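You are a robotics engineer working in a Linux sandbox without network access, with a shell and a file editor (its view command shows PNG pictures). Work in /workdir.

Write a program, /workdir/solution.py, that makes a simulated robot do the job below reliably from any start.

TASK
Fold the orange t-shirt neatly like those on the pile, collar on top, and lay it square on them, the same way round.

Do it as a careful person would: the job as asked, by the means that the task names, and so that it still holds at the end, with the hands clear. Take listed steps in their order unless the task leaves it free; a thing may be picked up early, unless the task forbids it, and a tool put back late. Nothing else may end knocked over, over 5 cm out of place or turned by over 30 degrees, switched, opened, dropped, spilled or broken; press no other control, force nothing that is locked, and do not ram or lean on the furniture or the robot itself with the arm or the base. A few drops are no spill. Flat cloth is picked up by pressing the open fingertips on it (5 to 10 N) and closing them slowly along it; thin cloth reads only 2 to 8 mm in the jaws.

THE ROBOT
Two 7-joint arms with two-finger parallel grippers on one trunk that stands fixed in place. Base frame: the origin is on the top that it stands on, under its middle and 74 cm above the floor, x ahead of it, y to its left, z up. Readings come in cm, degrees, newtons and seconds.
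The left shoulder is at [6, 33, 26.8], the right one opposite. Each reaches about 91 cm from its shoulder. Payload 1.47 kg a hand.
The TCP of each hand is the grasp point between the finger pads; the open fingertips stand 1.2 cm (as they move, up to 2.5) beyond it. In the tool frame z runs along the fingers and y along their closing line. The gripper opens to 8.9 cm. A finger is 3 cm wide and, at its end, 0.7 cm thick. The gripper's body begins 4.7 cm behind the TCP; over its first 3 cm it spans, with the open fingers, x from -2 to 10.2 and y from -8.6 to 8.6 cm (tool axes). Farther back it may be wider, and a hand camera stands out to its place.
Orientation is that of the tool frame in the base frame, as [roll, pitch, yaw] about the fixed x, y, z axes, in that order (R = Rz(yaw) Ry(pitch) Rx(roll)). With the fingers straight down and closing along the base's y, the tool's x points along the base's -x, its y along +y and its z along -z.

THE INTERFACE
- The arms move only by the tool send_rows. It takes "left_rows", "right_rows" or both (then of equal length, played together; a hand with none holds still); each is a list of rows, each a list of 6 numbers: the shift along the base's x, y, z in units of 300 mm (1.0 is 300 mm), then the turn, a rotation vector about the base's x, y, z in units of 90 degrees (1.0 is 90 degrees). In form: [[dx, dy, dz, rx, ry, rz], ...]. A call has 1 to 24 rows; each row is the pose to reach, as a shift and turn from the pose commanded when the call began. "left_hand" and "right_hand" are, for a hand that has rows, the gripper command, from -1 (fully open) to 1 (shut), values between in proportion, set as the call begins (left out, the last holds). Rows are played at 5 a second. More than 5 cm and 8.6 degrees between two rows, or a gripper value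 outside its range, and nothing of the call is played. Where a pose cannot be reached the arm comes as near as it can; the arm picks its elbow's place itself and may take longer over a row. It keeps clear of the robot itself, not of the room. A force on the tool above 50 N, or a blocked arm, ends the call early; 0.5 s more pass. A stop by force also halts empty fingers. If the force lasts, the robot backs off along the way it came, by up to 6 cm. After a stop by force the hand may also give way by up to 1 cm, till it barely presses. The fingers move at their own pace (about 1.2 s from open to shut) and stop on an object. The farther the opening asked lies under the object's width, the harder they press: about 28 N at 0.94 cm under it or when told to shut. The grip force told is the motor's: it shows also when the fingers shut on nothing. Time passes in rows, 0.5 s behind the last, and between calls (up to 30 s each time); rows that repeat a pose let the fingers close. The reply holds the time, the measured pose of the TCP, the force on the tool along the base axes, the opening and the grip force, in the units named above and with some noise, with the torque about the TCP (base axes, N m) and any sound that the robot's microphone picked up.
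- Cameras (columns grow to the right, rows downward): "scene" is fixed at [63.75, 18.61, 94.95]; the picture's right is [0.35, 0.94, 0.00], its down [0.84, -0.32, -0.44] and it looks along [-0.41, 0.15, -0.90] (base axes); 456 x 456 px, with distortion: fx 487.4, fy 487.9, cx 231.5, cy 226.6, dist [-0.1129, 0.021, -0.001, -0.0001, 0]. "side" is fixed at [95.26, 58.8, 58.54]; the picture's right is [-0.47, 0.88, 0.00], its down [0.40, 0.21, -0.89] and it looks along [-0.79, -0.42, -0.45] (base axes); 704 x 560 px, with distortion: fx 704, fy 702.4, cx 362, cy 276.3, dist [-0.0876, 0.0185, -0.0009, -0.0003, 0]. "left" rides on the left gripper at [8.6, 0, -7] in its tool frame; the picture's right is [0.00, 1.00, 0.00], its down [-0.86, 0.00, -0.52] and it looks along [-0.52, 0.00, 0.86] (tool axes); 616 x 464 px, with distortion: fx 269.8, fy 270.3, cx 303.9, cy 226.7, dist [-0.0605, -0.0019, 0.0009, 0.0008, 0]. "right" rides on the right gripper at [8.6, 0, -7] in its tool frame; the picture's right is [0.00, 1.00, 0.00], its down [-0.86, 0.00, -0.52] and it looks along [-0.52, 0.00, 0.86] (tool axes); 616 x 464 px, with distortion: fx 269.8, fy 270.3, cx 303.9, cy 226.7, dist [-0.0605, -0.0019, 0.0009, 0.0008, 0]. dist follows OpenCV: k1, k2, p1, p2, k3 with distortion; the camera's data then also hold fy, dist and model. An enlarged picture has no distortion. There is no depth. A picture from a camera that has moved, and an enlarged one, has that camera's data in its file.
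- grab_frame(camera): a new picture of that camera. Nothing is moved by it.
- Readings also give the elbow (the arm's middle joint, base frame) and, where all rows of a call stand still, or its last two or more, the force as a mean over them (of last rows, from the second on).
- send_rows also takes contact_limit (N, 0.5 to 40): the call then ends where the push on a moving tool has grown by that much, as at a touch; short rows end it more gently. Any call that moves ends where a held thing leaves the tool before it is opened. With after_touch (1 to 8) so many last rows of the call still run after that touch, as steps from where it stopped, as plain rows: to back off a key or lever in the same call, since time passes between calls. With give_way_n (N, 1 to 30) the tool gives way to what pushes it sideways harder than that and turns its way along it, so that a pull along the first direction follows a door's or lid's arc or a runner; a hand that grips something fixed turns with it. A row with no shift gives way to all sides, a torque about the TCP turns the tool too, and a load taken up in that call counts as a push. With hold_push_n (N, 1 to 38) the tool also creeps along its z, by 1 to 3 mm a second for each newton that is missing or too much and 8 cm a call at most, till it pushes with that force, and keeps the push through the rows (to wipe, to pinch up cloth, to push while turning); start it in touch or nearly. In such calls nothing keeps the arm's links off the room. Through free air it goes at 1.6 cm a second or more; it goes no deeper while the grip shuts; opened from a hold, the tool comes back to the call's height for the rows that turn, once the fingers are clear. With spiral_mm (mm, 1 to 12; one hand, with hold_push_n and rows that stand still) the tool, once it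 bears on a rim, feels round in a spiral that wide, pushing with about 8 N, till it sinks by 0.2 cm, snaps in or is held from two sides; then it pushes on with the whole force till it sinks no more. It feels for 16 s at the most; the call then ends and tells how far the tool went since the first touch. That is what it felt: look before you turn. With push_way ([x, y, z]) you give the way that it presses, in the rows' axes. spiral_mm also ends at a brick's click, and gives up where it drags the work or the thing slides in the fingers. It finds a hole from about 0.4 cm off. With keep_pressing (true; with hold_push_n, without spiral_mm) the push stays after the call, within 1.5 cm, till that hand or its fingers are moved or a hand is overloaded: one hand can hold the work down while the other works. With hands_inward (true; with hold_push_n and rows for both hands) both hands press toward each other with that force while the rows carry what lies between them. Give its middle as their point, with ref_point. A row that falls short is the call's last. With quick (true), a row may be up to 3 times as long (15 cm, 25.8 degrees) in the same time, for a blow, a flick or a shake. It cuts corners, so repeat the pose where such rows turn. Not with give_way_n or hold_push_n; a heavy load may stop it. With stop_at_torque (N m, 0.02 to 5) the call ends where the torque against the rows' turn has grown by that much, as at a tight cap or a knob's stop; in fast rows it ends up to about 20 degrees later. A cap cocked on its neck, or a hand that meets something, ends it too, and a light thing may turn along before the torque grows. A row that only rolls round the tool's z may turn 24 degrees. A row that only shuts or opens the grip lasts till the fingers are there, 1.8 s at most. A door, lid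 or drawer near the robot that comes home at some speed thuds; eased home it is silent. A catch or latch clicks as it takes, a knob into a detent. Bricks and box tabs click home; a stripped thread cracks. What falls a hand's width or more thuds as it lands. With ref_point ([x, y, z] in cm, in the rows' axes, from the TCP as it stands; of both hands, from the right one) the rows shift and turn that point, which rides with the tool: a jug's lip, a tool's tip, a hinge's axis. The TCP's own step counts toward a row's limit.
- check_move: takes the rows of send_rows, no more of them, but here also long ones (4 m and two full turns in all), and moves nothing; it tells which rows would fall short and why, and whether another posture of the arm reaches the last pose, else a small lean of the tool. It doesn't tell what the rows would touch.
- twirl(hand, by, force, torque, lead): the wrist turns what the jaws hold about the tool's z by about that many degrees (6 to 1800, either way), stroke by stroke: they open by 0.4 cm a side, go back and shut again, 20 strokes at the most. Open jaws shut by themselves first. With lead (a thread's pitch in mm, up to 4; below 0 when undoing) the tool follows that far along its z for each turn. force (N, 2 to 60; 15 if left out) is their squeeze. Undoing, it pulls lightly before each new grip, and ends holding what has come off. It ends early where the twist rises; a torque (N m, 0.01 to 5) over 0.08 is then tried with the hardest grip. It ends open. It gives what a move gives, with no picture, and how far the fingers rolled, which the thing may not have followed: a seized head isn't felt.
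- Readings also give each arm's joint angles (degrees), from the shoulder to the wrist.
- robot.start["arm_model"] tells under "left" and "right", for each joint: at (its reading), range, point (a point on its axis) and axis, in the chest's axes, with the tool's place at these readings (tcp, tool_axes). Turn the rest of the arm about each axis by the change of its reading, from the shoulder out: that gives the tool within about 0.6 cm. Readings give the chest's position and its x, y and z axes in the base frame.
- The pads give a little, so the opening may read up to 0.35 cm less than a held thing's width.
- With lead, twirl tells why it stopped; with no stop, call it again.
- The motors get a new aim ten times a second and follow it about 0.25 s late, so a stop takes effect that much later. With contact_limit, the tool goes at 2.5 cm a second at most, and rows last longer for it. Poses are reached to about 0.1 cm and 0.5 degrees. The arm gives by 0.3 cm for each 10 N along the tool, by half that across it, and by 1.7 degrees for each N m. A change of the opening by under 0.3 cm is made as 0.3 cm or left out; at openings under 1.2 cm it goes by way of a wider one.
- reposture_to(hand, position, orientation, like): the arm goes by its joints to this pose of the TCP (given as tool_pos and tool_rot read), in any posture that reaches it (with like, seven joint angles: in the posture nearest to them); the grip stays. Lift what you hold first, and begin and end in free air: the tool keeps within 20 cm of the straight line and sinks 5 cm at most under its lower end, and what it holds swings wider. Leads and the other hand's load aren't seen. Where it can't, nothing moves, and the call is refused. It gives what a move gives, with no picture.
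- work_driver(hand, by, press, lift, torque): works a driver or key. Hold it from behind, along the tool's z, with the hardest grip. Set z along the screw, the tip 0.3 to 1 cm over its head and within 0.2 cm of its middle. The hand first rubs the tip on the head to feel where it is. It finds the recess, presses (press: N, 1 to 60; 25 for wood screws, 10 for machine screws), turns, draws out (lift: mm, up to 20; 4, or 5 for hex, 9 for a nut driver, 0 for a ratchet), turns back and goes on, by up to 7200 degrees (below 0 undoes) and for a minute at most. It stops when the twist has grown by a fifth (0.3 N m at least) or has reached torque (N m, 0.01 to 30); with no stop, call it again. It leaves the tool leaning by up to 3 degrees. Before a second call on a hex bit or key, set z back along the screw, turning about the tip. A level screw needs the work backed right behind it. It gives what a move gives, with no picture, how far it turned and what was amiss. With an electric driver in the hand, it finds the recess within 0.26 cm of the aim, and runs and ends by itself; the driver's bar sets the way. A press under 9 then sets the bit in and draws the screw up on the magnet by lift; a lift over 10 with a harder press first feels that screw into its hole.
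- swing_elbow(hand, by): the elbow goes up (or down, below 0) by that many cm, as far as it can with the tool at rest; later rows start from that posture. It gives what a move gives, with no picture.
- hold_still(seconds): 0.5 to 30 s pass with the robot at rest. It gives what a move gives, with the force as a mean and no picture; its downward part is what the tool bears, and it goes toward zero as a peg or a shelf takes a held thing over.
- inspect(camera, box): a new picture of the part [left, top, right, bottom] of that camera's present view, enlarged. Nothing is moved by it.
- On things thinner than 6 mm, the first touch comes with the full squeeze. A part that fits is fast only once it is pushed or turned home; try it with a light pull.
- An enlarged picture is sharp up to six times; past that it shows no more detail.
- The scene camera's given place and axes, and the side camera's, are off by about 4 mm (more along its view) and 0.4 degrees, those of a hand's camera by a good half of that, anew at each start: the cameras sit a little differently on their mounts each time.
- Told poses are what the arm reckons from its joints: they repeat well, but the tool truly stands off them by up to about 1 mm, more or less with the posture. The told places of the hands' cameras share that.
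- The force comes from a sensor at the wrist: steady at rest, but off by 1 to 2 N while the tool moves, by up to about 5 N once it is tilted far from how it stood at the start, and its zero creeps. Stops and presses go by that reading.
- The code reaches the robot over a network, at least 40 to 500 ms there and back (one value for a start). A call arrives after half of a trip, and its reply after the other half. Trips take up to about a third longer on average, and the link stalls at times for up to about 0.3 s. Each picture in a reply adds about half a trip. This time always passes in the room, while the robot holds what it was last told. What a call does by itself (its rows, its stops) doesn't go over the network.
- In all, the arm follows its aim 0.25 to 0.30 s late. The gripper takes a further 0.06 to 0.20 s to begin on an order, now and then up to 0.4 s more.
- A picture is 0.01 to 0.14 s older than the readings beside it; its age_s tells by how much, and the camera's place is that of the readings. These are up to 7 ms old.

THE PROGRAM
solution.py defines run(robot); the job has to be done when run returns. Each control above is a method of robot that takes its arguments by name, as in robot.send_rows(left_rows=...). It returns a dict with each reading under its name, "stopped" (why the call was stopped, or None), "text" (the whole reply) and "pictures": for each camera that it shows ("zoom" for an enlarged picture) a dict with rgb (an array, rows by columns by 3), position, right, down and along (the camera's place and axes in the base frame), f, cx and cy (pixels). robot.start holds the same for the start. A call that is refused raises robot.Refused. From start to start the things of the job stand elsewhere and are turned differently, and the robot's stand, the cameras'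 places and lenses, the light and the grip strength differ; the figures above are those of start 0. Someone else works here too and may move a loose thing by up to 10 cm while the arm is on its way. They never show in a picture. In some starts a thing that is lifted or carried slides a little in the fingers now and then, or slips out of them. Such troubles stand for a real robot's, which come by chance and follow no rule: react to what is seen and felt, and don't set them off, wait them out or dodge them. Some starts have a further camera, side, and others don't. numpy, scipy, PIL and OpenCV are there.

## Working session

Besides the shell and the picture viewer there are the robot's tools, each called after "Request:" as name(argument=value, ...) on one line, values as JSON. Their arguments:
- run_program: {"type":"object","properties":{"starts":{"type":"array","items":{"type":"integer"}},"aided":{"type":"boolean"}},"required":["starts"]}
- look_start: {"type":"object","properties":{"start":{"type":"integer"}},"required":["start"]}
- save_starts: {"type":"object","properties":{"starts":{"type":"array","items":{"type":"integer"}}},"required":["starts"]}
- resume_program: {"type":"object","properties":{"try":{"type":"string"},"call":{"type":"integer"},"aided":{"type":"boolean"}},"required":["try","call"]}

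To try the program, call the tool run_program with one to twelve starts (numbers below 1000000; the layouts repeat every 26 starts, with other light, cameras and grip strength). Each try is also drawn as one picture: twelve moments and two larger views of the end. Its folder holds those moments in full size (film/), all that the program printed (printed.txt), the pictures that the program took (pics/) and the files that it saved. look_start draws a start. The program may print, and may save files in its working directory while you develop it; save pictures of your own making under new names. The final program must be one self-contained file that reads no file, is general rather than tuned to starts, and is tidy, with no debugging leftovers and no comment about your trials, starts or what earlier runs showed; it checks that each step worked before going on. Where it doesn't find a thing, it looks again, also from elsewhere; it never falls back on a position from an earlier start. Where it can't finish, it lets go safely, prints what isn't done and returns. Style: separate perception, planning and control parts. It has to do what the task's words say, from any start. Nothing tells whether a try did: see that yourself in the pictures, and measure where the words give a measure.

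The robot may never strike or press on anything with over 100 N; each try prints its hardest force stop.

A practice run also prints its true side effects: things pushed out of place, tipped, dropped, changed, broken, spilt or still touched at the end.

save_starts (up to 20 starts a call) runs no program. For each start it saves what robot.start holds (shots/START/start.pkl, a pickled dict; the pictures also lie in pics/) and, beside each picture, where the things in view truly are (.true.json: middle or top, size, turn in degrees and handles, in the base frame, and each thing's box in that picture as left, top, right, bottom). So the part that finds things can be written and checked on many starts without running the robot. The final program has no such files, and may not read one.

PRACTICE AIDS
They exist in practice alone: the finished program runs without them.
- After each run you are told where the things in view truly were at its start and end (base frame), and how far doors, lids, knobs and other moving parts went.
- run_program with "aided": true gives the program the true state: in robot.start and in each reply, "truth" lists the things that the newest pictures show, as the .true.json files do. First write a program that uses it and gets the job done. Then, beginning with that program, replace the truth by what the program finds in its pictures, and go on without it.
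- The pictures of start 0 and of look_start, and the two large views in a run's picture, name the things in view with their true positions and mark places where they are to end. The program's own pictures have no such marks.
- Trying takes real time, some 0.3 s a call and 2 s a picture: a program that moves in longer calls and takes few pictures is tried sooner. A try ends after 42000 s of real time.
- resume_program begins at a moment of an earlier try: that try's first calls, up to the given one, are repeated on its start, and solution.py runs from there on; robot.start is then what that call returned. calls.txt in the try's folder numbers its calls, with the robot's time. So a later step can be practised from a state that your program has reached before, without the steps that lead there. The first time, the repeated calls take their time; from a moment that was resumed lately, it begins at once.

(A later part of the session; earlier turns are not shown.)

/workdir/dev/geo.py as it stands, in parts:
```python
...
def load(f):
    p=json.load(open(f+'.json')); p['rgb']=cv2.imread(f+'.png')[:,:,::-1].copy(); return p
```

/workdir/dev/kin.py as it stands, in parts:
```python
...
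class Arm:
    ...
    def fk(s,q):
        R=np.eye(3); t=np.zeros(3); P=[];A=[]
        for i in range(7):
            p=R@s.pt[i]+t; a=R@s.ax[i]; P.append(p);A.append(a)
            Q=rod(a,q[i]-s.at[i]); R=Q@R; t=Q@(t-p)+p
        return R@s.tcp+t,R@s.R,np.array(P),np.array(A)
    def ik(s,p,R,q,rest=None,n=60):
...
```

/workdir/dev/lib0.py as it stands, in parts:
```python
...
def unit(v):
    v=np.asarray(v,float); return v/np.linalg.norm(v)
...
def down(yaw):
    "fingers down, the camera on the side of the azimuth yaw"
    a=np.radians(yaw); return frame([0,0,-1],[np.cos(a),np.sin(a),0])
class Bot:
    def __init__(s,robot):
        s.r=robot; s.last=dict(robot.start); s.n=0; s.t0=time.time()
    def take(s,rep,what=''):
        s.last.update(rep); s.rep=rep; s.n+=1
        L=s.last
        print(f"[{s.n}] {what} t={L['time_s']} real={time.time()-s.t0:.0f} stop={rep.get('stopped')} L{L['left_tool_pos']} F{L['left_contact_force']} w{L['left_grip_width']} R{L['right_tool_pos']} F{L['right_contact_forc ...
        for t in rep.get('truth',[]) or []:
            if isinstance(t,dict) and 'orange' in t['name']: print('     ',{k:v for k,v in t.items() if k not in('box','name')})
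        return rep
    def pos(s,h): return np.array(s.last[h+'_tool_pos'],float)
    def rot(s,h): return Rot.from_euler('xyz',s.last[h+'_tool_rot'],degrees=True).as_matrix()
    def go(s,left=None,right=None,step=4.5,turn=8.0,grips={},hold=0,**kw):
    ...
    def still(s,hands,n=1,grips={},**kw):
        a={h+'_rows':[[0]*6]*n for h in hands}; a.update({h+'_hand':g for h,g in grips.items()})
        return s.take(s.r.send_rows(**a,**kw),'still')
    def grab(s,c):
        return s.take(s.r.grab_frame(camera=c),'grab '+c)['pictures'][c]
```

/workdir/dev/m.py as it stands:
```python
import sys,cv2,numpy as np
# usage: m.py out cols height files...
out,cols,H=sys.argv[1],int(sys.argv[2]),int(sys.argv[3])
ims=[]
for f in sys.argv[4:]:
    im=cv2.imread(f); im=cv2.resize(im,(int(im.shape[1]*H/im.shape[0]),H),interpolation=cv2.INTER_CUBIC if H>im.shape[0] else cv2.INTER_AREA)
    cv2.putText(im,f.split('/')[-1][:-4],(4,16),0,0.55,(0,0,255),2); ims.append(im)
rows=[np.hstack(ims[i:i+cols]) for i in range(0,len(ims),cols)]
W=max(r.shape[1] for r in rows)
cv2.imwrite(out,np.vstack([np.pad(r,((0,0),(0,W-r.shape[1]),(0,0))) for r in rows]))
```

```bash
cd /workdir; head -20 out/load.txt | cut -c1-15 | tr '\n' ' '; ls runs/004_start1/pics; python3 - <<'E'
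import pickle
for s in range(28):
    d=pickle.load(open(f'shots/{s}/start.pkl','rb')); print(s,d['left_joint angles'],d['right_joint angles'])
E
P=runs/004_start4/pics; python3 dev/m.py out/a.png 3 460 $P/00[2-6]*.png runs/004_start2/film/11*.png
```

```text
0.12 0.10 0.04  0.18 0.12 0.04  0.15 0.11 0.04  0.13 0.11 0.04  0.11 0.11 0.04  0.09 0.10 0.04  0.08 0.10 0.04  0.07 0.09 0.04  0.06 0.09 0.04  0.05 0.09 0.04  0.04 0.08 0.03  0.03 0.08 0.03  0.10 0.09 0.04  0.08 0.09 0.04  0.07 0.09 0.04  0.06 0.08 0.04  0.21 0.11 0.05  0.18 0.11 0.04  0.31 0.14 0.06  0.26 0.14 0.05  000_left.json
000_left.png
000_right.json
000_right.png
000_scene.json
000_scene.png
000_side.json
000_side.png
002_left.json
002_left.png
003_right.json
003_right.png
004_scene.json
004_scene.png
005_zoom.json
005_zoom.png
006_zoom.json
006_zoom.png
0 [-56.4, -22.4, 20.1, 114.6, 7.6, 86.5, 141.8] [32.3, 10.9, 9.6, 86.5, -1.8, 82.8, -137.8]
1 [-44.9, -18.8, 7.6, 112.9, 2.4, 85.8, 142.1] [44.5, 3.3, 4.0, 99.8, -0.2, 77.0, -131.4]
2 [47.0, -32.3, -26.1, 129.2, -13.7, 80.6, -153.3] [34.1, -8.9, 6.0, 113.6, 1.0, 75.3, -140.2]
3 [-54.6, -33.3, 23.8, 122.9, 12.9, 88.2, 145.2] [46.7, 4.5, 2.6, 96.2, -0.2, 79.3, -130.7]
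4 [-58.2, -24.4, 32.0, 113.7, 12.7, 87.5, 150.9] [43.3, 19.1, 3.6, 86.1, -1.2, 74.8, -132.9]
5 [-55.6, -17.4, 28.6, 123.3, 8.7, 72.3, 149.2] [35.2, 14.6, 9.2, 93.8, -2.5, 71.7, -135.2]
6 [-54.7, -14.9, 28.9, 111.2, 7.2, 82.0, 152.4] [44.9, 5.2, 5.0, 100.4, -0.5, 74.4, -130.1]
7 [-54.2, -35.9, 20.5, 124.2, 11.9, 89.9, 142.6] [34.4, 12.1, 8.6, 88.5, -1.8, 79.5, -137.0]
8 [-57.2, -32.1, 20.3, 123.2, 10.6, 87.4, 139.7] [25.6, 17.7, 15.7, 84.3, -4.8, 78.7, -138.4]
9 [-49.5, -19.8, 20.3, 128.7, 7.1, 70.1, 147.3] [44.7, 3.7, 4.1, 100.9, -0.3, 75.2, -131.0]
10 [-43.9, -17.1, 19.0, 126.9, 5.9, 69.4, 152.1] [28.9, 10.3, 12.8, 83.6, -2.2, 86.5, -138.4]
11 [-54.7, -39.3, 24.9, 124.5, 15.5, 92.0, 145.6] [45.3, 7.5, 5.7, 85.5, -0.8, 87.2, -129.1]
12 [97.6, -47.7, -73.0, 113.7, -45.3, 85.8, -143.7] [3.1, 16.4, 30.9, 91.5, -8.7, 74.5, -144.8]
13 [-56.5, -24.6, 26.1, 119.1, 10.6, 83.4, 146.2] [42.5, 3.9, 6.3, 104.5, -0.4, 71.7, -131.1]
14 [-43.1, -21.0, 11.9, 127.1, 4.4, 73.5, 146.7] [32.4, 10.8, 9.0, 81.1, -1.7, 88.3, -138.7]
15 [-59.7, -24.6, 20.9, 121.0, 8.6, 82.2, 138.3] [46.5, 6.8, 4.5, 94.8, -0.6, 78.6, -129.0]
16 [-45.1, -21.6, 12.8, 127.9, 4.9, 73.3, 145.4] [31.7, 10.8, 10.2, 95.7, -2.0, 73.6, -137.7]
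17 [-51.5, -27.3, 30.2, 130.0, 13.8, 74.5, 152.1] [42.4, 18.0, 4.1, 85.9, -1.3, 76.1, -133.5]
18 [-59.8, -29.1, 25.0, 124.9, 12.0, 82.1, 140.7] [44.3, 6.1, 5.8, 87.2, -0.6, 86.7, -129.9]
19 [-59.4, -20.8, 27.5, 125.5, 9.8, 73.3, 143.8] [42.4, 18.9, 4.7, 85.1, -1.6, 76.1, -132.8]
20 [-51.1, -21.3, 27.8, 116.9, 9.8, 82.3, 153.7] [29.2, 9.7, 12.2, 87.3, -2.0, 83.2, -138.6]
21 [-60.3, -19.0, 25.3, 115.0, 8.0, 82.3, 142.6] [45.5, 7.1, 5.6, 90.2, -0.7, 82.7, -128.8]
22 [-39.2, -19.5, 10.2, 129.3, 3.6, 69.9, 149.3] [32.1, 10.0, 9.2, 89.7, -1.6, 80.4, -138.4]
23 [-53.7, -35.7, 27.8, 121.4, 15.7, 91.0, 149.8] [46.1, 5.6, 4.0, 97.4, -0.4, 77.0, -129.8]
24 [-53.2, -24.0, 13.5, 116.7, 5.5, 86.8, 138.8] [32.3, 11.7, 10.0, 96.9, -2.6, 71.8, -137.1]
25 [-55.0, -20.9, 14.7, 114.1, 5.2, 86.2, 138.4] [43.4, 4.3, 6.0, 96.5, -0.4, 79.2, -130.6]
26 [-58.3, -22.6, 23.3, 118.2, 8.8, 82.9, 142.3] [45.0, 4.8, 4.6, 97.0, -0.4, 78.1, -130.2]
27 [-56.6, -31.6, 23.2, 128.1, 12.0, 81.5, 141.6] [29.2, 9.9, 12.0, 98.6, -2.2, 71.7, -138.3]
```

View /workdir/out/a.png

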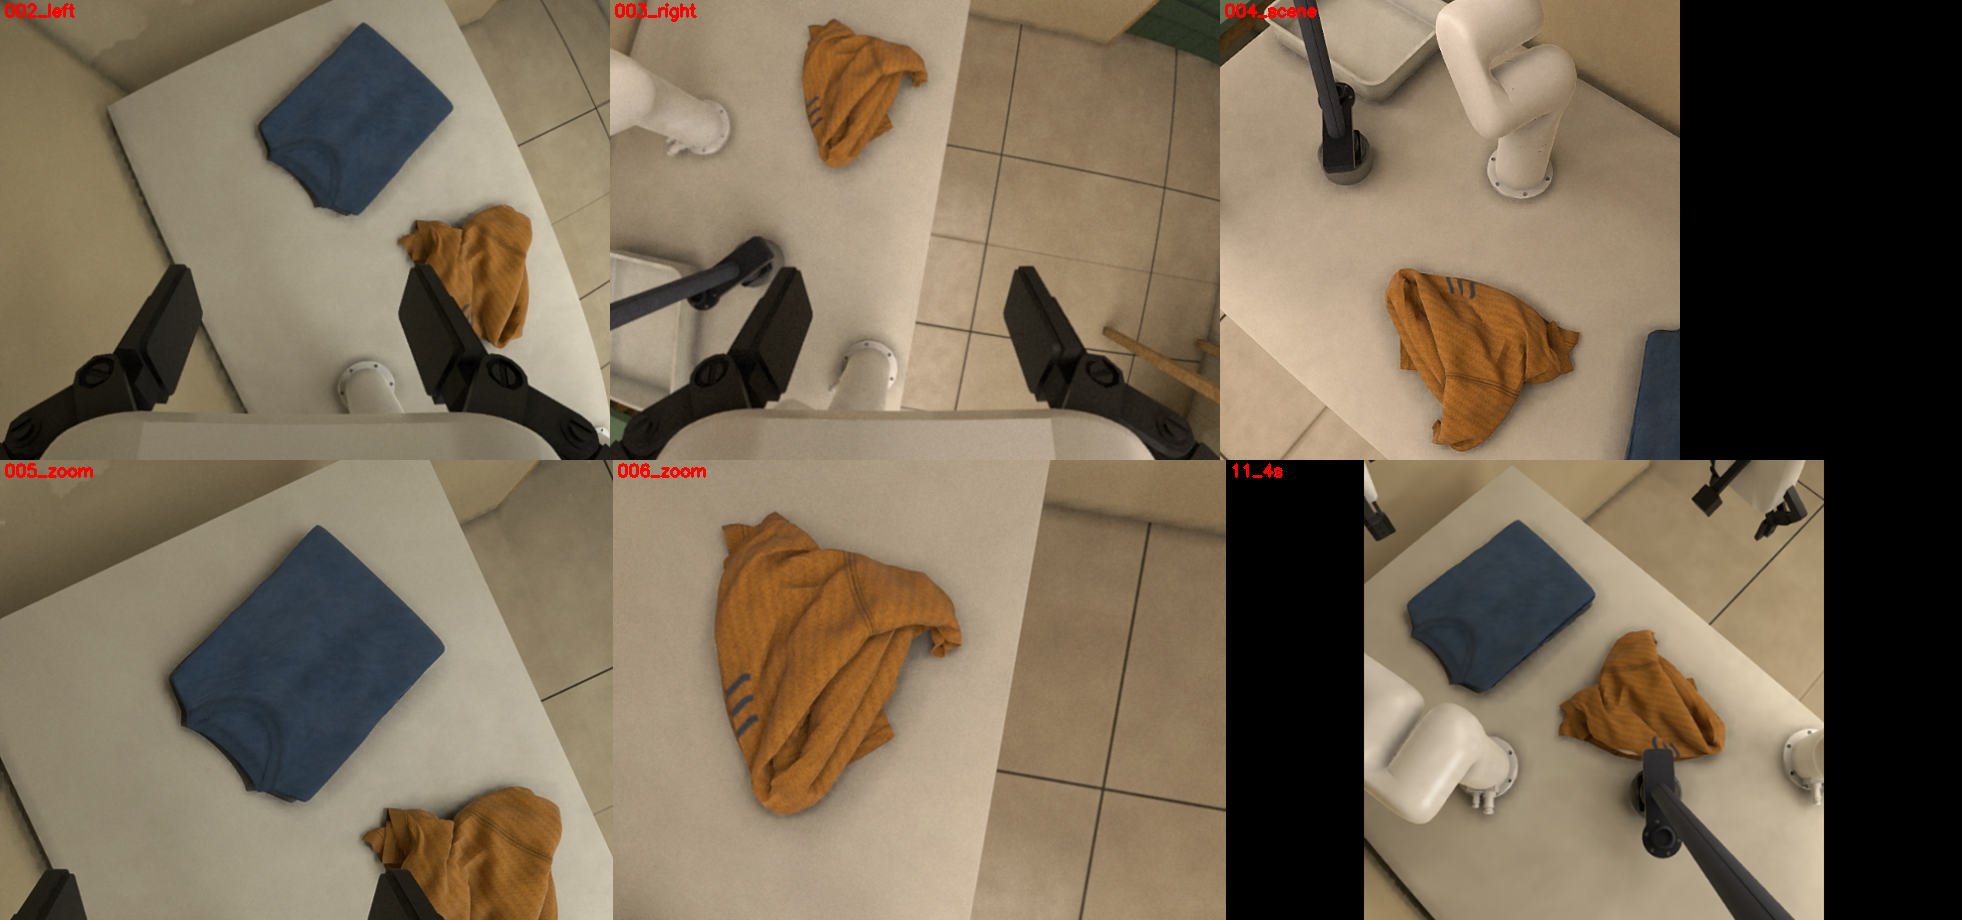

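```bash
cd /workdir; python3 - <<'E'
s=open('dev/lib0.py').read()
k=open('dev/kin.py').read().split('\n',2)[2]
a=s.index('    def take('); b=s.index('    def pos(')
s=s[:a]+'''    def log(s,*a):
        with open('log.txt','a') as f: print(*a,file=f)
    def take(s,rep,what=''):
        s.last.update(rep); s.rep=rep; s.n+=1; L=s.last
        if what[:4]!='grab': s.log(f"[{s.n}] {what} t={L['time_s']} real={time.time()-s.t0:.0f} stop={str(rep.get('stopped'))[:70]}\\n    L{L['left_tool_pos']} F{L['left_contact_force']} w{L['left_grip_width']} q{np.round(L['left_joint angles']).astype(int).tolist()}\\n    R{L['right_tool_pos']} F{L['right_contact_force']} w{L['right_grip_width']} q{np.round(L['right_joint angles']).astype(int).tolist()}")
        for t in rep.get('truth',[]) or []:
            if 'orange' in t['name']:
                s.truth=t
                if what[:4]!='grab': s.log('    own',t['own_corners'],'neck',t['neck'],'open',t['lies_open'],'top',t['top_z'])
        return rep
    def q(s,h): return np.radians(s.last[h+'_joint angles'])
    def travel(s,grips={},**goal):
        W={}; n=1; Q={}
        for h,(p,R) in goal.items():
            a=s.arm[h]; az=np.arctan2(p[1]-a.pt[0][1],p[0]-a.pt[0][0]); rest=np.array([-a.side*az,0,0,1.6,0,1.4,0])
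            q,e,er,_=a.ik(np.array(p,float),R,rest,rest,n=25); Q[h]=q
            if e>.5 or er>2: s.log('IK short',h,e,er)
        for h in goal: W[h]=[s.arm[h].fk(s.q(h)+(Q[h]-s.q(h))*f)[:2] for f in(.25,.5,.75)]+[goal[h]] if np.abs(Q[h]-s.q(h)).max()>1.7 else None
        if all(w is None for w in W.values()): return s.go(**goal,step=12,turn=22,quick=True,grips=grips)
        for h in goal:
            if W[h] is None:
                rv=Rot.from_matrix(goal[h][1]@s.rot(h).T).as_rotvec()
                W[h]=[(s.pos(h)+(goal[h][0]-s.pos(h))*f,Rot.from_rotvec(rv*f).as_matrix()@s.rot(h)) for f in(.25,.5,.75,1)]
        return s.go(**W,step=13,turn=24,quick=True,grips=grips)
'''+s[b:]
s=s.replace("s.n=0; s.t0","s.arm={h:Arm(robot.start,h) for h in('left','right')}; s.n=0; s.t0")
s=s.replace('class Bot:',k+'class Bot:')
s+='''
def cmd(w): return float(np.clip(1-2*w/8.9,-1,1))
def ext(w): return 2.5-1.3*(w/8.9)**2
def azim(d): return np.degrees(np.arctan2(d[1],d[0]))
def wrap(a): return (a+180)%360-180
def hvec(a): return np.array([np.cos(np.radians(a)),np.sin(np.radians(a)),0])
def lean(R,az,t): return Rot.from_rotvec(-hvec(az+90)*np.radians(t)).as_matrix()@R
def radial(b,h,p): return azim(np.array(p)-b.arm[h].pt[0])
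def yaw_for(b,h,p,ridge):
    return ridge if abs(wrap(ridge-radial(b,h,p)))<=90 else ridge+180
'''
open('dev/lib0.py','w').write(s)
E
cat > dev/e3.py <<'E'
KEYS={0:37.73,3:36.28,5:42.75,13:39.66,25:35.9,2:38.61}
def pinch(b,h,p,yaw,w,mode,z0=0.5):
    R=down(yaw); P=lambda z:np.array([p[0],p[1],z])
    b.travel(**{h:(P(11),R)},grips={h:cmd(w)})
    b.grab(h)
    if mode=='push':
        b.go(**{h:(P(ext(w)+z0+.5),R)})
        b.still([h],2,hold_push_n=6)
        b.still([h],3,{h:1},hold_push_n=6)
    else:
        b.go(**{h:(P(ext(w)+z0),R)})
        b.go(**{h:[(P(ext(w)+z0),R)]+[(P(ext(w*f)+z0),R) for f in(.8,.6,.4,.2,0)]},grips={h:1})
def run(robot):
    b=Bot(robot); k=[s for s,x in KEYS.items() if abs(x-robot.start['left_tool_pos'][0])<.03][0]
    T=b.truth; A=np.array(T['own_corners'][2]); C=np.array(T['centre'])
    rot=azim(A-C)-azim([48.1-34.5,15.4-21.6]); Z=Rot.from_euler('z',rot,degrees=True).as_matrix()
    pA=C+Z@np.array([45.5-34.5,14.5-21.6,0]); 
    b.travel(left=(np.array([pA[0],pA[1]+5,30]),down(rot)),right=(np.array([32,-25,40.]),down(30)))
    pinch(b,'left',pA,rot,{0:8.9,3:6,5:6,13:8.9,25:5,2:6}[k],{0:'push',3:'push',5:'pos',13:'pos',25:'pos',2:'push'}[k],z0=.4)
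    B=np.array(b.truth['own_corners'][3]); away=unit((pA-B)*[1,1,0])
    top={0:pA+[0,0,56],3:pA+8*away+[0,0,50],5:UV(22,62,48),13:UV(20,68,42),25:UV(24,60,52),2:UV(20,45,48)}[k]; top[2]=min(top[2],56)
    RL=lean(down(rot+25),radial(b,'left',top),35)
    b.go(left=[(np.array([pA[0],pA[1],22]),None),(top,RL)],step=7,quick=True)
    B=np.array(b.truth['own_corners'][3]); N=np.array(b.truth['neck'])
    look=np.array([B[0],B[1],0])+hvec(radial(b,'right',B))*-14+[0,0,30]
    b.travel(right=(look,tilted(radial(b,'right',B),28)))
    b.grab('right'); b.grab('scene'); b.grab('side')
    B=np.array(b.truth['own_corners'][3]); N=np.array(b.truth['neck']); ax=unit((N-B)*[1,1,0])
    pB=B+2.5*ax; yB=yaw_for(b,'right',pB,azim(ax))
    pinch(b,'right',pB,yB,{0:8.9,3:6,5:6,13:8.9,25:5,2:6}[k],{0:'push',3:'push',5:'pos',13:'pos',25:'pos',2:'push'}[k],z0=.25)
    yR=yB+wrap(45-azim(ax)); span=58
    v0={0:12,3:12,5:10,13:12,25:12,2:0}[k]
    pl,pr=UV(41,v0+span,46),UV(41,v0,46)
    RL=lean(down(45),radial(b,'left',pl),50); RR=lean(down(yR),radial(b,'right',pr),15)
    b.go(left=[(None,None),(pl,RL)],right=[(np.array([pB[0],pB[1],30]),None),(pr,RR)],step=7,quick=True,hold=3)
    b.grab('side'); b.grab('scene'); b.grab('right'); b.grab('left')
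    if k in(3,13):
        d=np.array([0,0,9.]); b.go(left=[(pl+d,RL),(pl-d,RL),(pl+d,RL),(pl-d,RL),(pl,RL)],right=[(pr+d,RR),(pr-d,RR),(pr+d,RR),(pr-d,RR),(pr,RR)],step=14,quick=True,hold=2); b.grab('side')
    T=b.truth; o=np.array(T['own_corners']); N=np.array(T['neck'])
    b.log('half spans',np.linalg.norm(o[2]-N),np.linalg.norm(o[3]-N),'hem',np.linalg.norm(o[0]-o[1]))
    ue={0:-2,3:-2,5:3,13:-6,25:0,2:16}[k]; zl=7.5
    RL2=lean(down(45),radial(b,'left',pl),30); dv=3 if ue<5 else 0
    b.go(left=[(UV(34,v0+span,22),RL),(UV(20,v0+span+dv,14),RL2),(UV(ue,v0+span+dv,zl),down(45))],right=[(UV(34,v0,22),down(yR)),(UV(20,v0+dv,12),down(yR)),(UV(ue,v0+dv,4),down(yR))],step=4.5)
    b.grab('side'); b.grab('scene')
    b.still(['left','right'],1,{'left':cmd(6),'right':cmd(6)})
    b.go(left=(b.pos('left')+[0,0,14],None),right=(b.pos('right')+[0,0,14],None),step=8,quick=True)
    b.travel(left=(UV(4,58,50),tilted(-25,28)),right=(UV(26,5,50),tilted(60,28)),grips={'left':-1,'right':-1})
    b.grab('left'); b.grab('right'); b.grab('scene'); b.grab('side')
    b.take(robot.inspect(camera='right',box=[130,0,490,270]),'grab')
    b.take(robot.inspect(camera='left',box=[200,0,616,312]),'grab')
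E
cat > dev/mock0.py <<'E'
# kinematic dry run: catches exceptions and unreachable rows
import sys,pickle,json,glob,os,numpy as np; sys.path.insert(0,'/workdir/dev')
from kin import *
class Mock:
    class Refused(Exception): pass
    def __init__(s,k):
        s.start=pickle.load(open(f'/workdir/shots/{k}/start.pkl','rb')); s.start['truth']=json.load(open(f'/workdir/shots/{k}/pics/000_scene.true.json'))['things']
        s.st=dict(s.start); s.arm={h:Arm(s.start,h) for h in('left','right')}
    def send_rows(s,quick=False,**a):
        for h in s.arm:
            rows=a.get(h+'_rows')
            if rows is None: continue
            p0=np.array(s.st[h+'_tool_pos']); R0=Rot.from_euler('xyz',s.st[h+'_tool_rot'],degrees=True); q=np.radians(s.st[h+'_joint angles']); prev=np.zeros(6)
            for r in np.array(rows,float):
                assert np.linalg.norm((r-prev)[:3])*30<=(15 if quick else 5); prev=r
                p=p0+r[:3]*30; R=Rot.from_rotvec(r[3:]*np.pi/2)*R0
                q,e,er,P=s.arm[h].ik(p,R.as_matrix(),q,n=12)
                if e>.5 or er>2: print('short',h,p.round(),round(e,1),round(er,1),np.degrees(q).round())
            s.st[h+'_tool_pos']=p.round(2).tolist(); s.st[h+'_tool_rot']=R.as_euler('xyz',degrees=True).round(1).tolist(); s.st[h+'_joint angles']=np.degrees(q).round(1).tolist(); n=len(rows)
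        s.st['time_s']+=n*.2+.5; return dict(s.st)
    def grab_frame(s,camera): return dict(s.st)
    def inspect(s,**a): return dict(s.st)
    def hold_still(s,seconds): return dict(s.st)
if __name__=='__main__':
    g={}; exec(open('/workdir/solution.py').read(),g); os.chdir('/tmp')
    for k in sys.argv[1:]:
        m=Mock(int(k)); g['run'](m); print(k,'ok',m.st['time_s'])
E
cat dev/lib0.py dev/e3.py > solution.py; python3 dev/mock0.py 0 3 5 13 25 2
```

```text
0 ok 24.499999999999996
3 ok 25.299999999999997
5 ok 22.4
13 ok 25.699999999999996
25 ok 22.4
2 ok 23.7
```

Request:
run_program(starts=[0,3,5,13,25,2], aided=true)

```text
start 0: the program ran to its end; ended at 40 s after 34 calls; force stops 0; side effects: none; picture: runs/005_start0/film.png
truly, at the start (base frame, cm): orange t-shirt middle [34.5, 21.6, 2.8], its own corners (two of the hem, then the upper outer ends) [[44.0, 19.1, 0.1], [38.3, 29.2, 1.8], [48.1, 15.4, 0.1], [20.0, 16.0, 0.1]], the middle of its top edge [33.9, 37.6, 1.3], 18% lying open; folded t-shirt middle [63.4, 52.5, 2.9], turned 47.0 degrees; folded t-shirt middle [62.5, 54.2, 0.9], turned 44.0 degrees
truly, at the end (base frame, cm): orange t-shirt middle [43.4, 23.5, 0.4], its own corners (two of the hem, then the upper outer ends) [[47.1, -8.6, -12.5], [78.9, 24.1, -7.3], [53.9, 53.4, 5.6], [6.3, 12.7, 0.5]], the middle of its top edge [41.8, 23.4, 0.2], 58% lying open

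start 3: the program ran to its end; ended at 52 s after 35 calls; force stops 0; side effects: none; picture: runs/005_start3/film.png
truly, at the start (base frame, cm): orange t-shirt middle [36.3, 16.6, 2.8], its own corners (two of the hem, then the upper outer ends) [[45.6, 19.6, 0.1], [35.3, 25.0, 1.8], [51.0, 18.7, 0.1], [27.1, 4.0, 0.1]], the middle of its top edge [27.1, 29.7, 1.3], 18% lying open; folded t-shirt middle [60.8, 46.6, 2.9], turned 36.0 degrees; folded t-shirt middle [60.5, 48.4, 0.9], turned 34.0 degrees
truly, at the end (base frame, cm): orange t-shirt middle [44.1, 22.4, 0.5], its own corners (two of the hem, then the upper outer ends) [[47.3, -9.3, -13.4], [78.7, 23.5, -9.7], [54.0, 53.0, 6.0], [6.6, 12.5, 0.8]], the middle of its top edge [41.8, 22.8, 0.2], 57% lying open

start 5: the program ran to its end; ended at 36 s after 31 calls; force stops 0; side effects: none; picture: runs/005_start5/film.png
truly, at the start (base frame, cm): orange t-shirt middle [34.0, 15.5, 2.8], its own corners (two of the hem, then the upper outer ends) [[43.0, 11.5, 0.1], [39.0, 22.4, 1.8], [46.4, 7.2, 0.1], [18.8, 12.3, 0.1]], the middle of its top edge [36.0, 31.4, 1.3], 18% lying open; folded t-shirt middle [57.4, 43.3, 2.9], turned 53.0 degrees; folded t-shirt middle [56.1, 44.2, 0.9], turned 50.0 degrees
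truly, at the end (base frame, cm): orange t-shirt middle [45.4, 18.3, 1.3], its own corners (two of the hem, then the upper outer ends) [[41.4, -3.1, 0.2], [66.8, 26.1, 1.1], [56.5, 48.0, 5.7], [8.9, 6.6, 0.2]], the middle of its top edge [44.0, 17.9, 0.2], 53% lying open

start 13: the program ran to its end; ended at 40 s after 33 calls; force stops 0; side effects: none; picture: runs/005_start13/film.png
truly, at the start (base frame, cm): orange t-shirt middle [32.2, 28.9, 2.8], its own corners (two of the hem, then the upper outer ends) [[41.9, 30.5, 0.1], [32.6, 37.4, 1.8], [47.2, 28.7, 0.1], [21.3, 17.9, 0.1]], the middle of its top edge [25.2, 43.3, 1.3], 18% lying open; folded t-shirt middle [55.8, 53.5, 2.9], turned 59.0 degrees; folded t-shirt middle [54.7, 54.5, 0.9], turned 56.0 degrees
truly, at the end (base frame, cm): orange t-shirt middle [70.2, 33.1, -1.8], its own corners (two of the hem, then the upper outer ends) [[85.4, 29.2, -25.0], [79.6, 28.3, -3.4], [50.4, 56.7, 6.7], [74.7, 24.1, -22.0]], the middle of its top edge [79.4, 43.4, 0.2], 30% lying open

start 25: the program ran to its end; ended at 30 s after 31 calls; force stops 0; side effects: none; picture: runs/005_start25/film.png
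truly, at the start (base frame, cm): orange t-shirt middle [33.7, 24.7, 2.8], its own corners (two of the hem, then the upper outer ends) [[42.8, 28.4, 0.1], [32.1, 33.0, 1.8], [48.3, 27.9, 0.1], [25.6, 11.4, 0.1]], the middle of its top edge [23.5, 37.0, 1.3], 18% lying open
truly, at the end (base frame, cm): orange t-shirt middle [45.0, 21.0, 0.0], its own corners (two of the hem, then the upper outer ends) [[47.6, -9.9, -15.3], [77.8, 23.7, -11.8], [56.0, 50.8, 6.1], [7.5, 11.2, 0.9]], the middle of its top edge [43.0, 20.6, 0.2], 55% lying open

start 2: the program ran to its end; ended at 40 s after 34 calls; force stops 0; side effects: none; picture: runs/005_start2/film.png
truly, at the start (base frame, cm): orange t-shirt middle [18.7, 0.2, 2.8], its own corners (two of the hem, then the upper outer ends) [[28.4, 1.4, 0.1], [19.4, 8.7, 1.8], [33.6, -0.5, 0.1], [7.4, -10.4, 0.1]], the middle of its top edge [12.1, 14.8, 1.3], 18% lying open; folded t-shirt middle [40.6, 32.0, 2.9], turned 42.0 degrees; folded t-shirt middle [40.3, 34.0, 0.9], turned 40.0 degrees
truly, at the end (base frame, cm): orange t-shirt middle [43.3, 2.3, -5.5], its own corners (two of the hem, then the upper outer ends) [[33.2, -19.3, -34.4], [65.8, 14.4, -31.8], [59.0, 29.4, 5.7], [9.5, -12.7, 0.3]], the middle of its top edge [42.7, 1.6, 0.2], 34% lying open
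```

```bash
cd /workdir; ls runs/005_start0 runs/005_start0/pics | tr '\n' ' '; cat runs/005_start0/log.txt | grep -v "^    R.*XXXX" | cut -c1-170; for k in 3 5 13 25 2; do echo == $k; grep -E "^\[" runs/005_start$k/log.txt | tail -1; grep half runs/005_start$k/log.txt; done
P=runs/005_start0/pics; python3 dev/m.py out/a.png 4 400 $(ls $P/*.png | tail -n +5)
```

```text
runs/005_start0: calls.txt film film.png log.txt pics printed.txt solution.py  runs/005_start0/pics: 000_left.json 000_left.png 000_right.json 000_right.png 000_scene.json 000_scene.png 000_side.json 000_side.png 004_left.json 004_left.png 012_right.json 012_right.png 013_scene.json 013_scene.png 014_side.json 014_side.png 016_right.json 016_right.png 022_side.json 022_side.png 023_scene.json 023_scene.png 024_right.json 024_right.png 025_left.json 025_left.png 027_side.json 027_side.png 028_scene.json 028_scene.png 033_left.json 033_left.png 034_right.json 034_right.png 035_scene.json 035_scene.png 036_side.json 036_side.png 037_zoom.json 037_zoom.png 038_zoom.json 038_zoom.png [1] go t=2.3 real=9 stop=None
    L[45.95, 24.06, 30.97] F[-0.1, 0.2, 0.0] w8.88 q[-17, -15, 26, 118, 7, 76, 29]
    R[34.47, -22.41, 40.11] F[-0.1, 0.0, 0.0] w8.88 q[14, -31, 5, 117, 2, 94, -30]
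    own [[44.0, 19.1, 0.1], [38.3, 29.2, 1.8], [48.1, 15.4, 0.1], [20.0, 16.0, 0.1]] neck [33.9, 37.6, 1.3] open 0.18 top 8.3
[2] go t=3.2 real=12 stop=None
    L[45.46, 19.51, 29.99] F[-0.2, -0.1, 0.0] w8.88 q[-12, -14, 27, 118, 6, 74, 13]
    R[32.01, -24.98, 39.97] F[0.3, 0.1, 0.2] w8.88 q[9, -38, 5, 121, 3, 96, -17]
    own [[44.0, 19.1, 0.1], [38.3, 29.2, 1.8], [48.1, 15.4, 0.1], [20.0, 16.0, 0.1]] neck [33.9, 37.6, 1.3] open 0.18 top 8.3
[3] go t=4.2 real=16 stop=None
    L[45.53, 14.42, 11.12] F[-0.5, 0.3, -0.2] w8.88 q[-8, 5, 33, 133, -4, 43, 28]
    R[32.0, -24.99, 39.98] F[0.1, 0.0, -0.3] w8.88 q[9, -38, 5, 121, 3, 96, -17]
    own [[44.0, 19.1, 0.1], [38.3, 29.2, 1.8], [48.1, 15.4, 0.1], [20.0, 16.0, 0.1]] neck [33.9, 37.6, 1.3] open 0.18 top 8.3
[5] go t=5.6 real=57 stop=None
    L[45.73, 14.59, 2.32] F[1.4, 1.5, 7.2] w8.95 q[-7, 19, 30, 135, -20, 30, 40]
    R[32.01, -24.99, 39.99] F[0.0, 0.0, -0.2] w8.88 q[9, -38, 5, 121, 3, 96, -17]
    own [[44.0, 19.1, 0.1], [38.5, 29.1, 1.8], [48.1, 15.3, 0.1], [20.0, 16.0, 0.1]] neck [33.9, 37.6, 1.2] open 0.18 top 7.1
[6] still t=6.7 real=114 stop=None
    L[45.68, 14.57, 2.34] F[1.6, 1.2, 6.2] w8.95 q[-7, 19, 30, 135, -20, 30, 40]
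    R[32.01, -24.99, 39.99] F[0.0, 0.1, -0.2] w8.88 q[9, -38, 5, 121, 3, 96, -17]
    own [[44.0, 19.1, 0.1], [38.5, 29.1, 1.8], [48.1, 15.3, 0.1], [20.0, 16.0, 0.1]] neck [33.9, 37.6, 1.2] open 0.18 top 7.0
[7] still t=10.3 real=337 stop=None
    L[45.67, 14.61, 3.0] F[-0.3, 2.1, 6.4] w0.65 q[-8, 18, 31, 136, -18, 30, 39]
    R[32.01, -24.99, 39.99] F[0.0, 0.1, -0.2] w8.88 q[9, -38, 5, 121, 3, 96, -17]
    own [[44.0, 19.0, 0.1], [40.4, 28.3, 2.6], [48.8, 14.9, 0.1], [20.0, 16.0, 0.1]] neck [34.0, 37.6, 1.2] open 0.18 top 7.0
[8] go t=12.8 real=465 stop=None
    L[45.3, 14.5, 55.75] F[0.0, 0.2, -2.1] w0.6 q[-15, -30, 24, 100, 22, 74, 35]
    R[32.01, -24.99, 39.98] F[0.1, 0.0, -0.1] w8.88 q[9, -38, 5, 121, 3, 96, -17]
    own [[45.1, 19.1, 0.2], [41.0, 13.1, 7.6], [49.2, 13.6, 54.8], [24.6, 19.1, 2.3]] neck [52.9, 16.9, 20.4] open 0.12 top 57.5
[9] go t=14.0 real=516 stop=None
    L[45.26, 14.42, 55.8] F[-0.3, 0.4, -1.0] w0.6 q[-15, -30, 24, 100, 22, 73, 35]
    R[19.85, 5.82, 30.0] F[-0.1, 0.7, -1.0] w8.88 q[34, -39, 32, 144, 31, 46, -23]
    own [[45.1, 19.1, 0.2], [39.5, 14.2, 7.8], [49.2, 13.6, 54.9], [24.8, 19.2, 2.4]] neck [53.4, 15.8, 20.5] open 0.11 top 57.6
[13] go t=16.4 real=616 stop=None
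    L[45.28, 14.45, 55.77] F[-0.1, 0.2, -1.1] w0.6 q[-15, -30, 24, 100, 22, 73, 35]
    R[27.37, 19.0, 11.04] F[0.4, 0.4, -0.1] w8.88 q[-66, -38, 125, 102, 36, 59, 52]
    own [[45.1, 19.1, 0.2], [39.7, 14.1, 7.7], [49.3, 13.6, 54.9], [24.8, 19.2, 2.5]] neck [53.6, 16.0, 20.5] open 0.12 top 57.6
[15] go t=17.8 real=673 stop=None
    L[45.29, 14.47, 55.78] F[-0.1, 0.1, -1.1] w0.6 q[-15, -30, 24, 100, 22, 73, 35]
    R[27.22, 18.9, 1.95] F[0.2, 0.2, 0.1] w8.88 q[-72, -46, 133, 104, 44, 50, 46]
    own [[45.1, 19.1, 0.2], [39.9, 14.2, 7.7], [49.3, 13.6, 54.9], [25.4, 19.9, 2.2]] neck [54.0, 15.5, 20.6] open 0.12 top 57.6
[16] still t=18.9 real=715 stop=None
    L[45.29, 14.47, 55.77] F[-0.1, 0.1, -1.1] w0.6 q[-15, -30, 24, 100, 22, 73, 35]
    R[27.21, 18.88, 1.55] F[0.2, 0.1, 2.7] w8.88 q[-72, -47, 133, 104, 44, 49, 46]
    own [[45.1, 19.1, 0.2], [39.9, 14.2, 7.7], [49.3, 13.6, 54.9], [25.4, 19.8, 2.2]] neck [53.9, 15.5, 20.6] open 0.12 top 57.6
[17] still t=24.9 real=993 stop=None
    L[45.29, 14.47, 55.78] F[-0.3, 0.1, -1.0] w0.6 q[-15, -30, 24, 100, 22, 73, 35]
    R[27.38, 18.84, 2.8] F[-0.3, -2.4, 5.9] w0.65 q[-71, -46, 132, 104, 44, 50, 47]
    own [[45.1, 19.1, 0.2], [39.7, 14.9, 7.7], [49.3, 13.6, 54.9], [26.2, 19.1, 2.3]] neck [54.1, 15.8, 20.6] open 0.1 top 57.6
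[18] go t=28.4 real=1146 stop=None
    L[78.52, 20.47, 45.97] F[-0.5, -0.1, -0.5] w0.6 q[-14, 22, 31, 77, -19, 34, 65]
    R[37.31, -20.53, 45.66] F[0.7, 0.3, -0.8] w0.6 q[-71, 59, 146, 110, -45, 109, 22]
    own [[44.9, -4.3, 0.2], [81.0, 16.0, -2.7], [82.8, 20.9, 45.8], [36.3, -21.1, 44.9]] neck [59.1, 3.1, 27.7] open 0.13 top 48.0
half spans 34.72002304146701 37.50066666074085 hem 41.195752208207104
[23] go t=33.1 real=1334 stop=None
    L[50.18, 53.04, 7.71] F[1.4, -1.4, 2.3] w0.55 q[-66, 21, 43, 124, -21, 42, 36]
    R[9.22, 12.01, 3.98] F[0.3, 0.1, -0.3] w0.6 q[15, 48, 73, 128, -60, 55, 82]
    own [[47.2, -8.6, -12.4], [78.8, 23.9, -7.2], [52.8, 53.7, 5.2], [8.0, 11.1, 3.6]] neck [41.8, 23.4, 0.2] open 0.57 top 8.1
[26] still t=35.8 real=1421 stop=None
    L[50.23, 52.99, 7.7] F[0.2, 0.2, 0.2] w5.95 q[-66, 21, 43, 124, -21, 42, 36]
    R[9.17, 12.04, 3.98] F[0.1, -0.2, 0.1] w5.95 q[16, 48, 73, 128, -60, 55, 82]
    own [[47.1, -8.6, -12.5], [78.9, 24.1, -7.3], [54.0, 53.4, 5.6], [6.3, 12.7, 0.5]] neck [41.8, 23.4, 0.2] open 0.58 top 8.7
[27] go t=36.8 real=1438 stop=None
    L[50.13, 53.07, 21.52] F[-0.2, 0.4, 0.0] w5.95 q[-73, 5, 50, 115, -5, 61, 24]
    R[9.21, 12.05, 17.99] F[0.4, 0.1, 0.0] w5.95 q[2, 42, 96, 122, -45, 70, 74]
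    own [[47.1, -8.6, -12.5], [78.9, 24.1, -7.3], [53.9, 53.4, 5.6], [6.3, 12.7, 0.5]] neck [41.8, 23.4, 0.2] open 0.58 top 8.7
[28] go t=39.1 real=1444 stop=None
    L[43.9, 38.17, 50.02] F[0.3, 0.5, 0.4] w8.88 q[-51, -32, 19, 107, 33, 88, -55]
    R[21.96, -14.9, 50.0] F[0.2, 0.2, -0.5] w8.83 q[-42, 73, 166, 117, -46, 116, 44]
    own [[47.1, -8.6, -12.5], [78.9, 24.1, -7.3], [53.9, 53.4, 5.6], [6.3, 12.7, 0.5]] neck [41.8, 23.4, 0.2] open 0.58 top 8.7
== 3
[29] go t=48.2 real=1656 stop=None
half spans 35.44940055910678 37.62485880372178 hem 46.894029470711935
== 5
[25] go t=34.6 real=1264 stop=None
half spans 35.178118198675726 36.32602372955235 hem 34.16035714099019
== 13
[27] go t=37.8 real=1353 stop=None
half spans 35.46336137480484 33.95717891698308 hem 9.279008567729635
== 25
[25] go t=29.1 real=1058 stop=None
half spans 35.16262220028535 36.82010320463537 hem 26.087161593396857
== 2
[28] go t=38.6 real=1287 stop=None
half spans 35.21732528174165 36.426501341742934 hem 29.317230428538096
```

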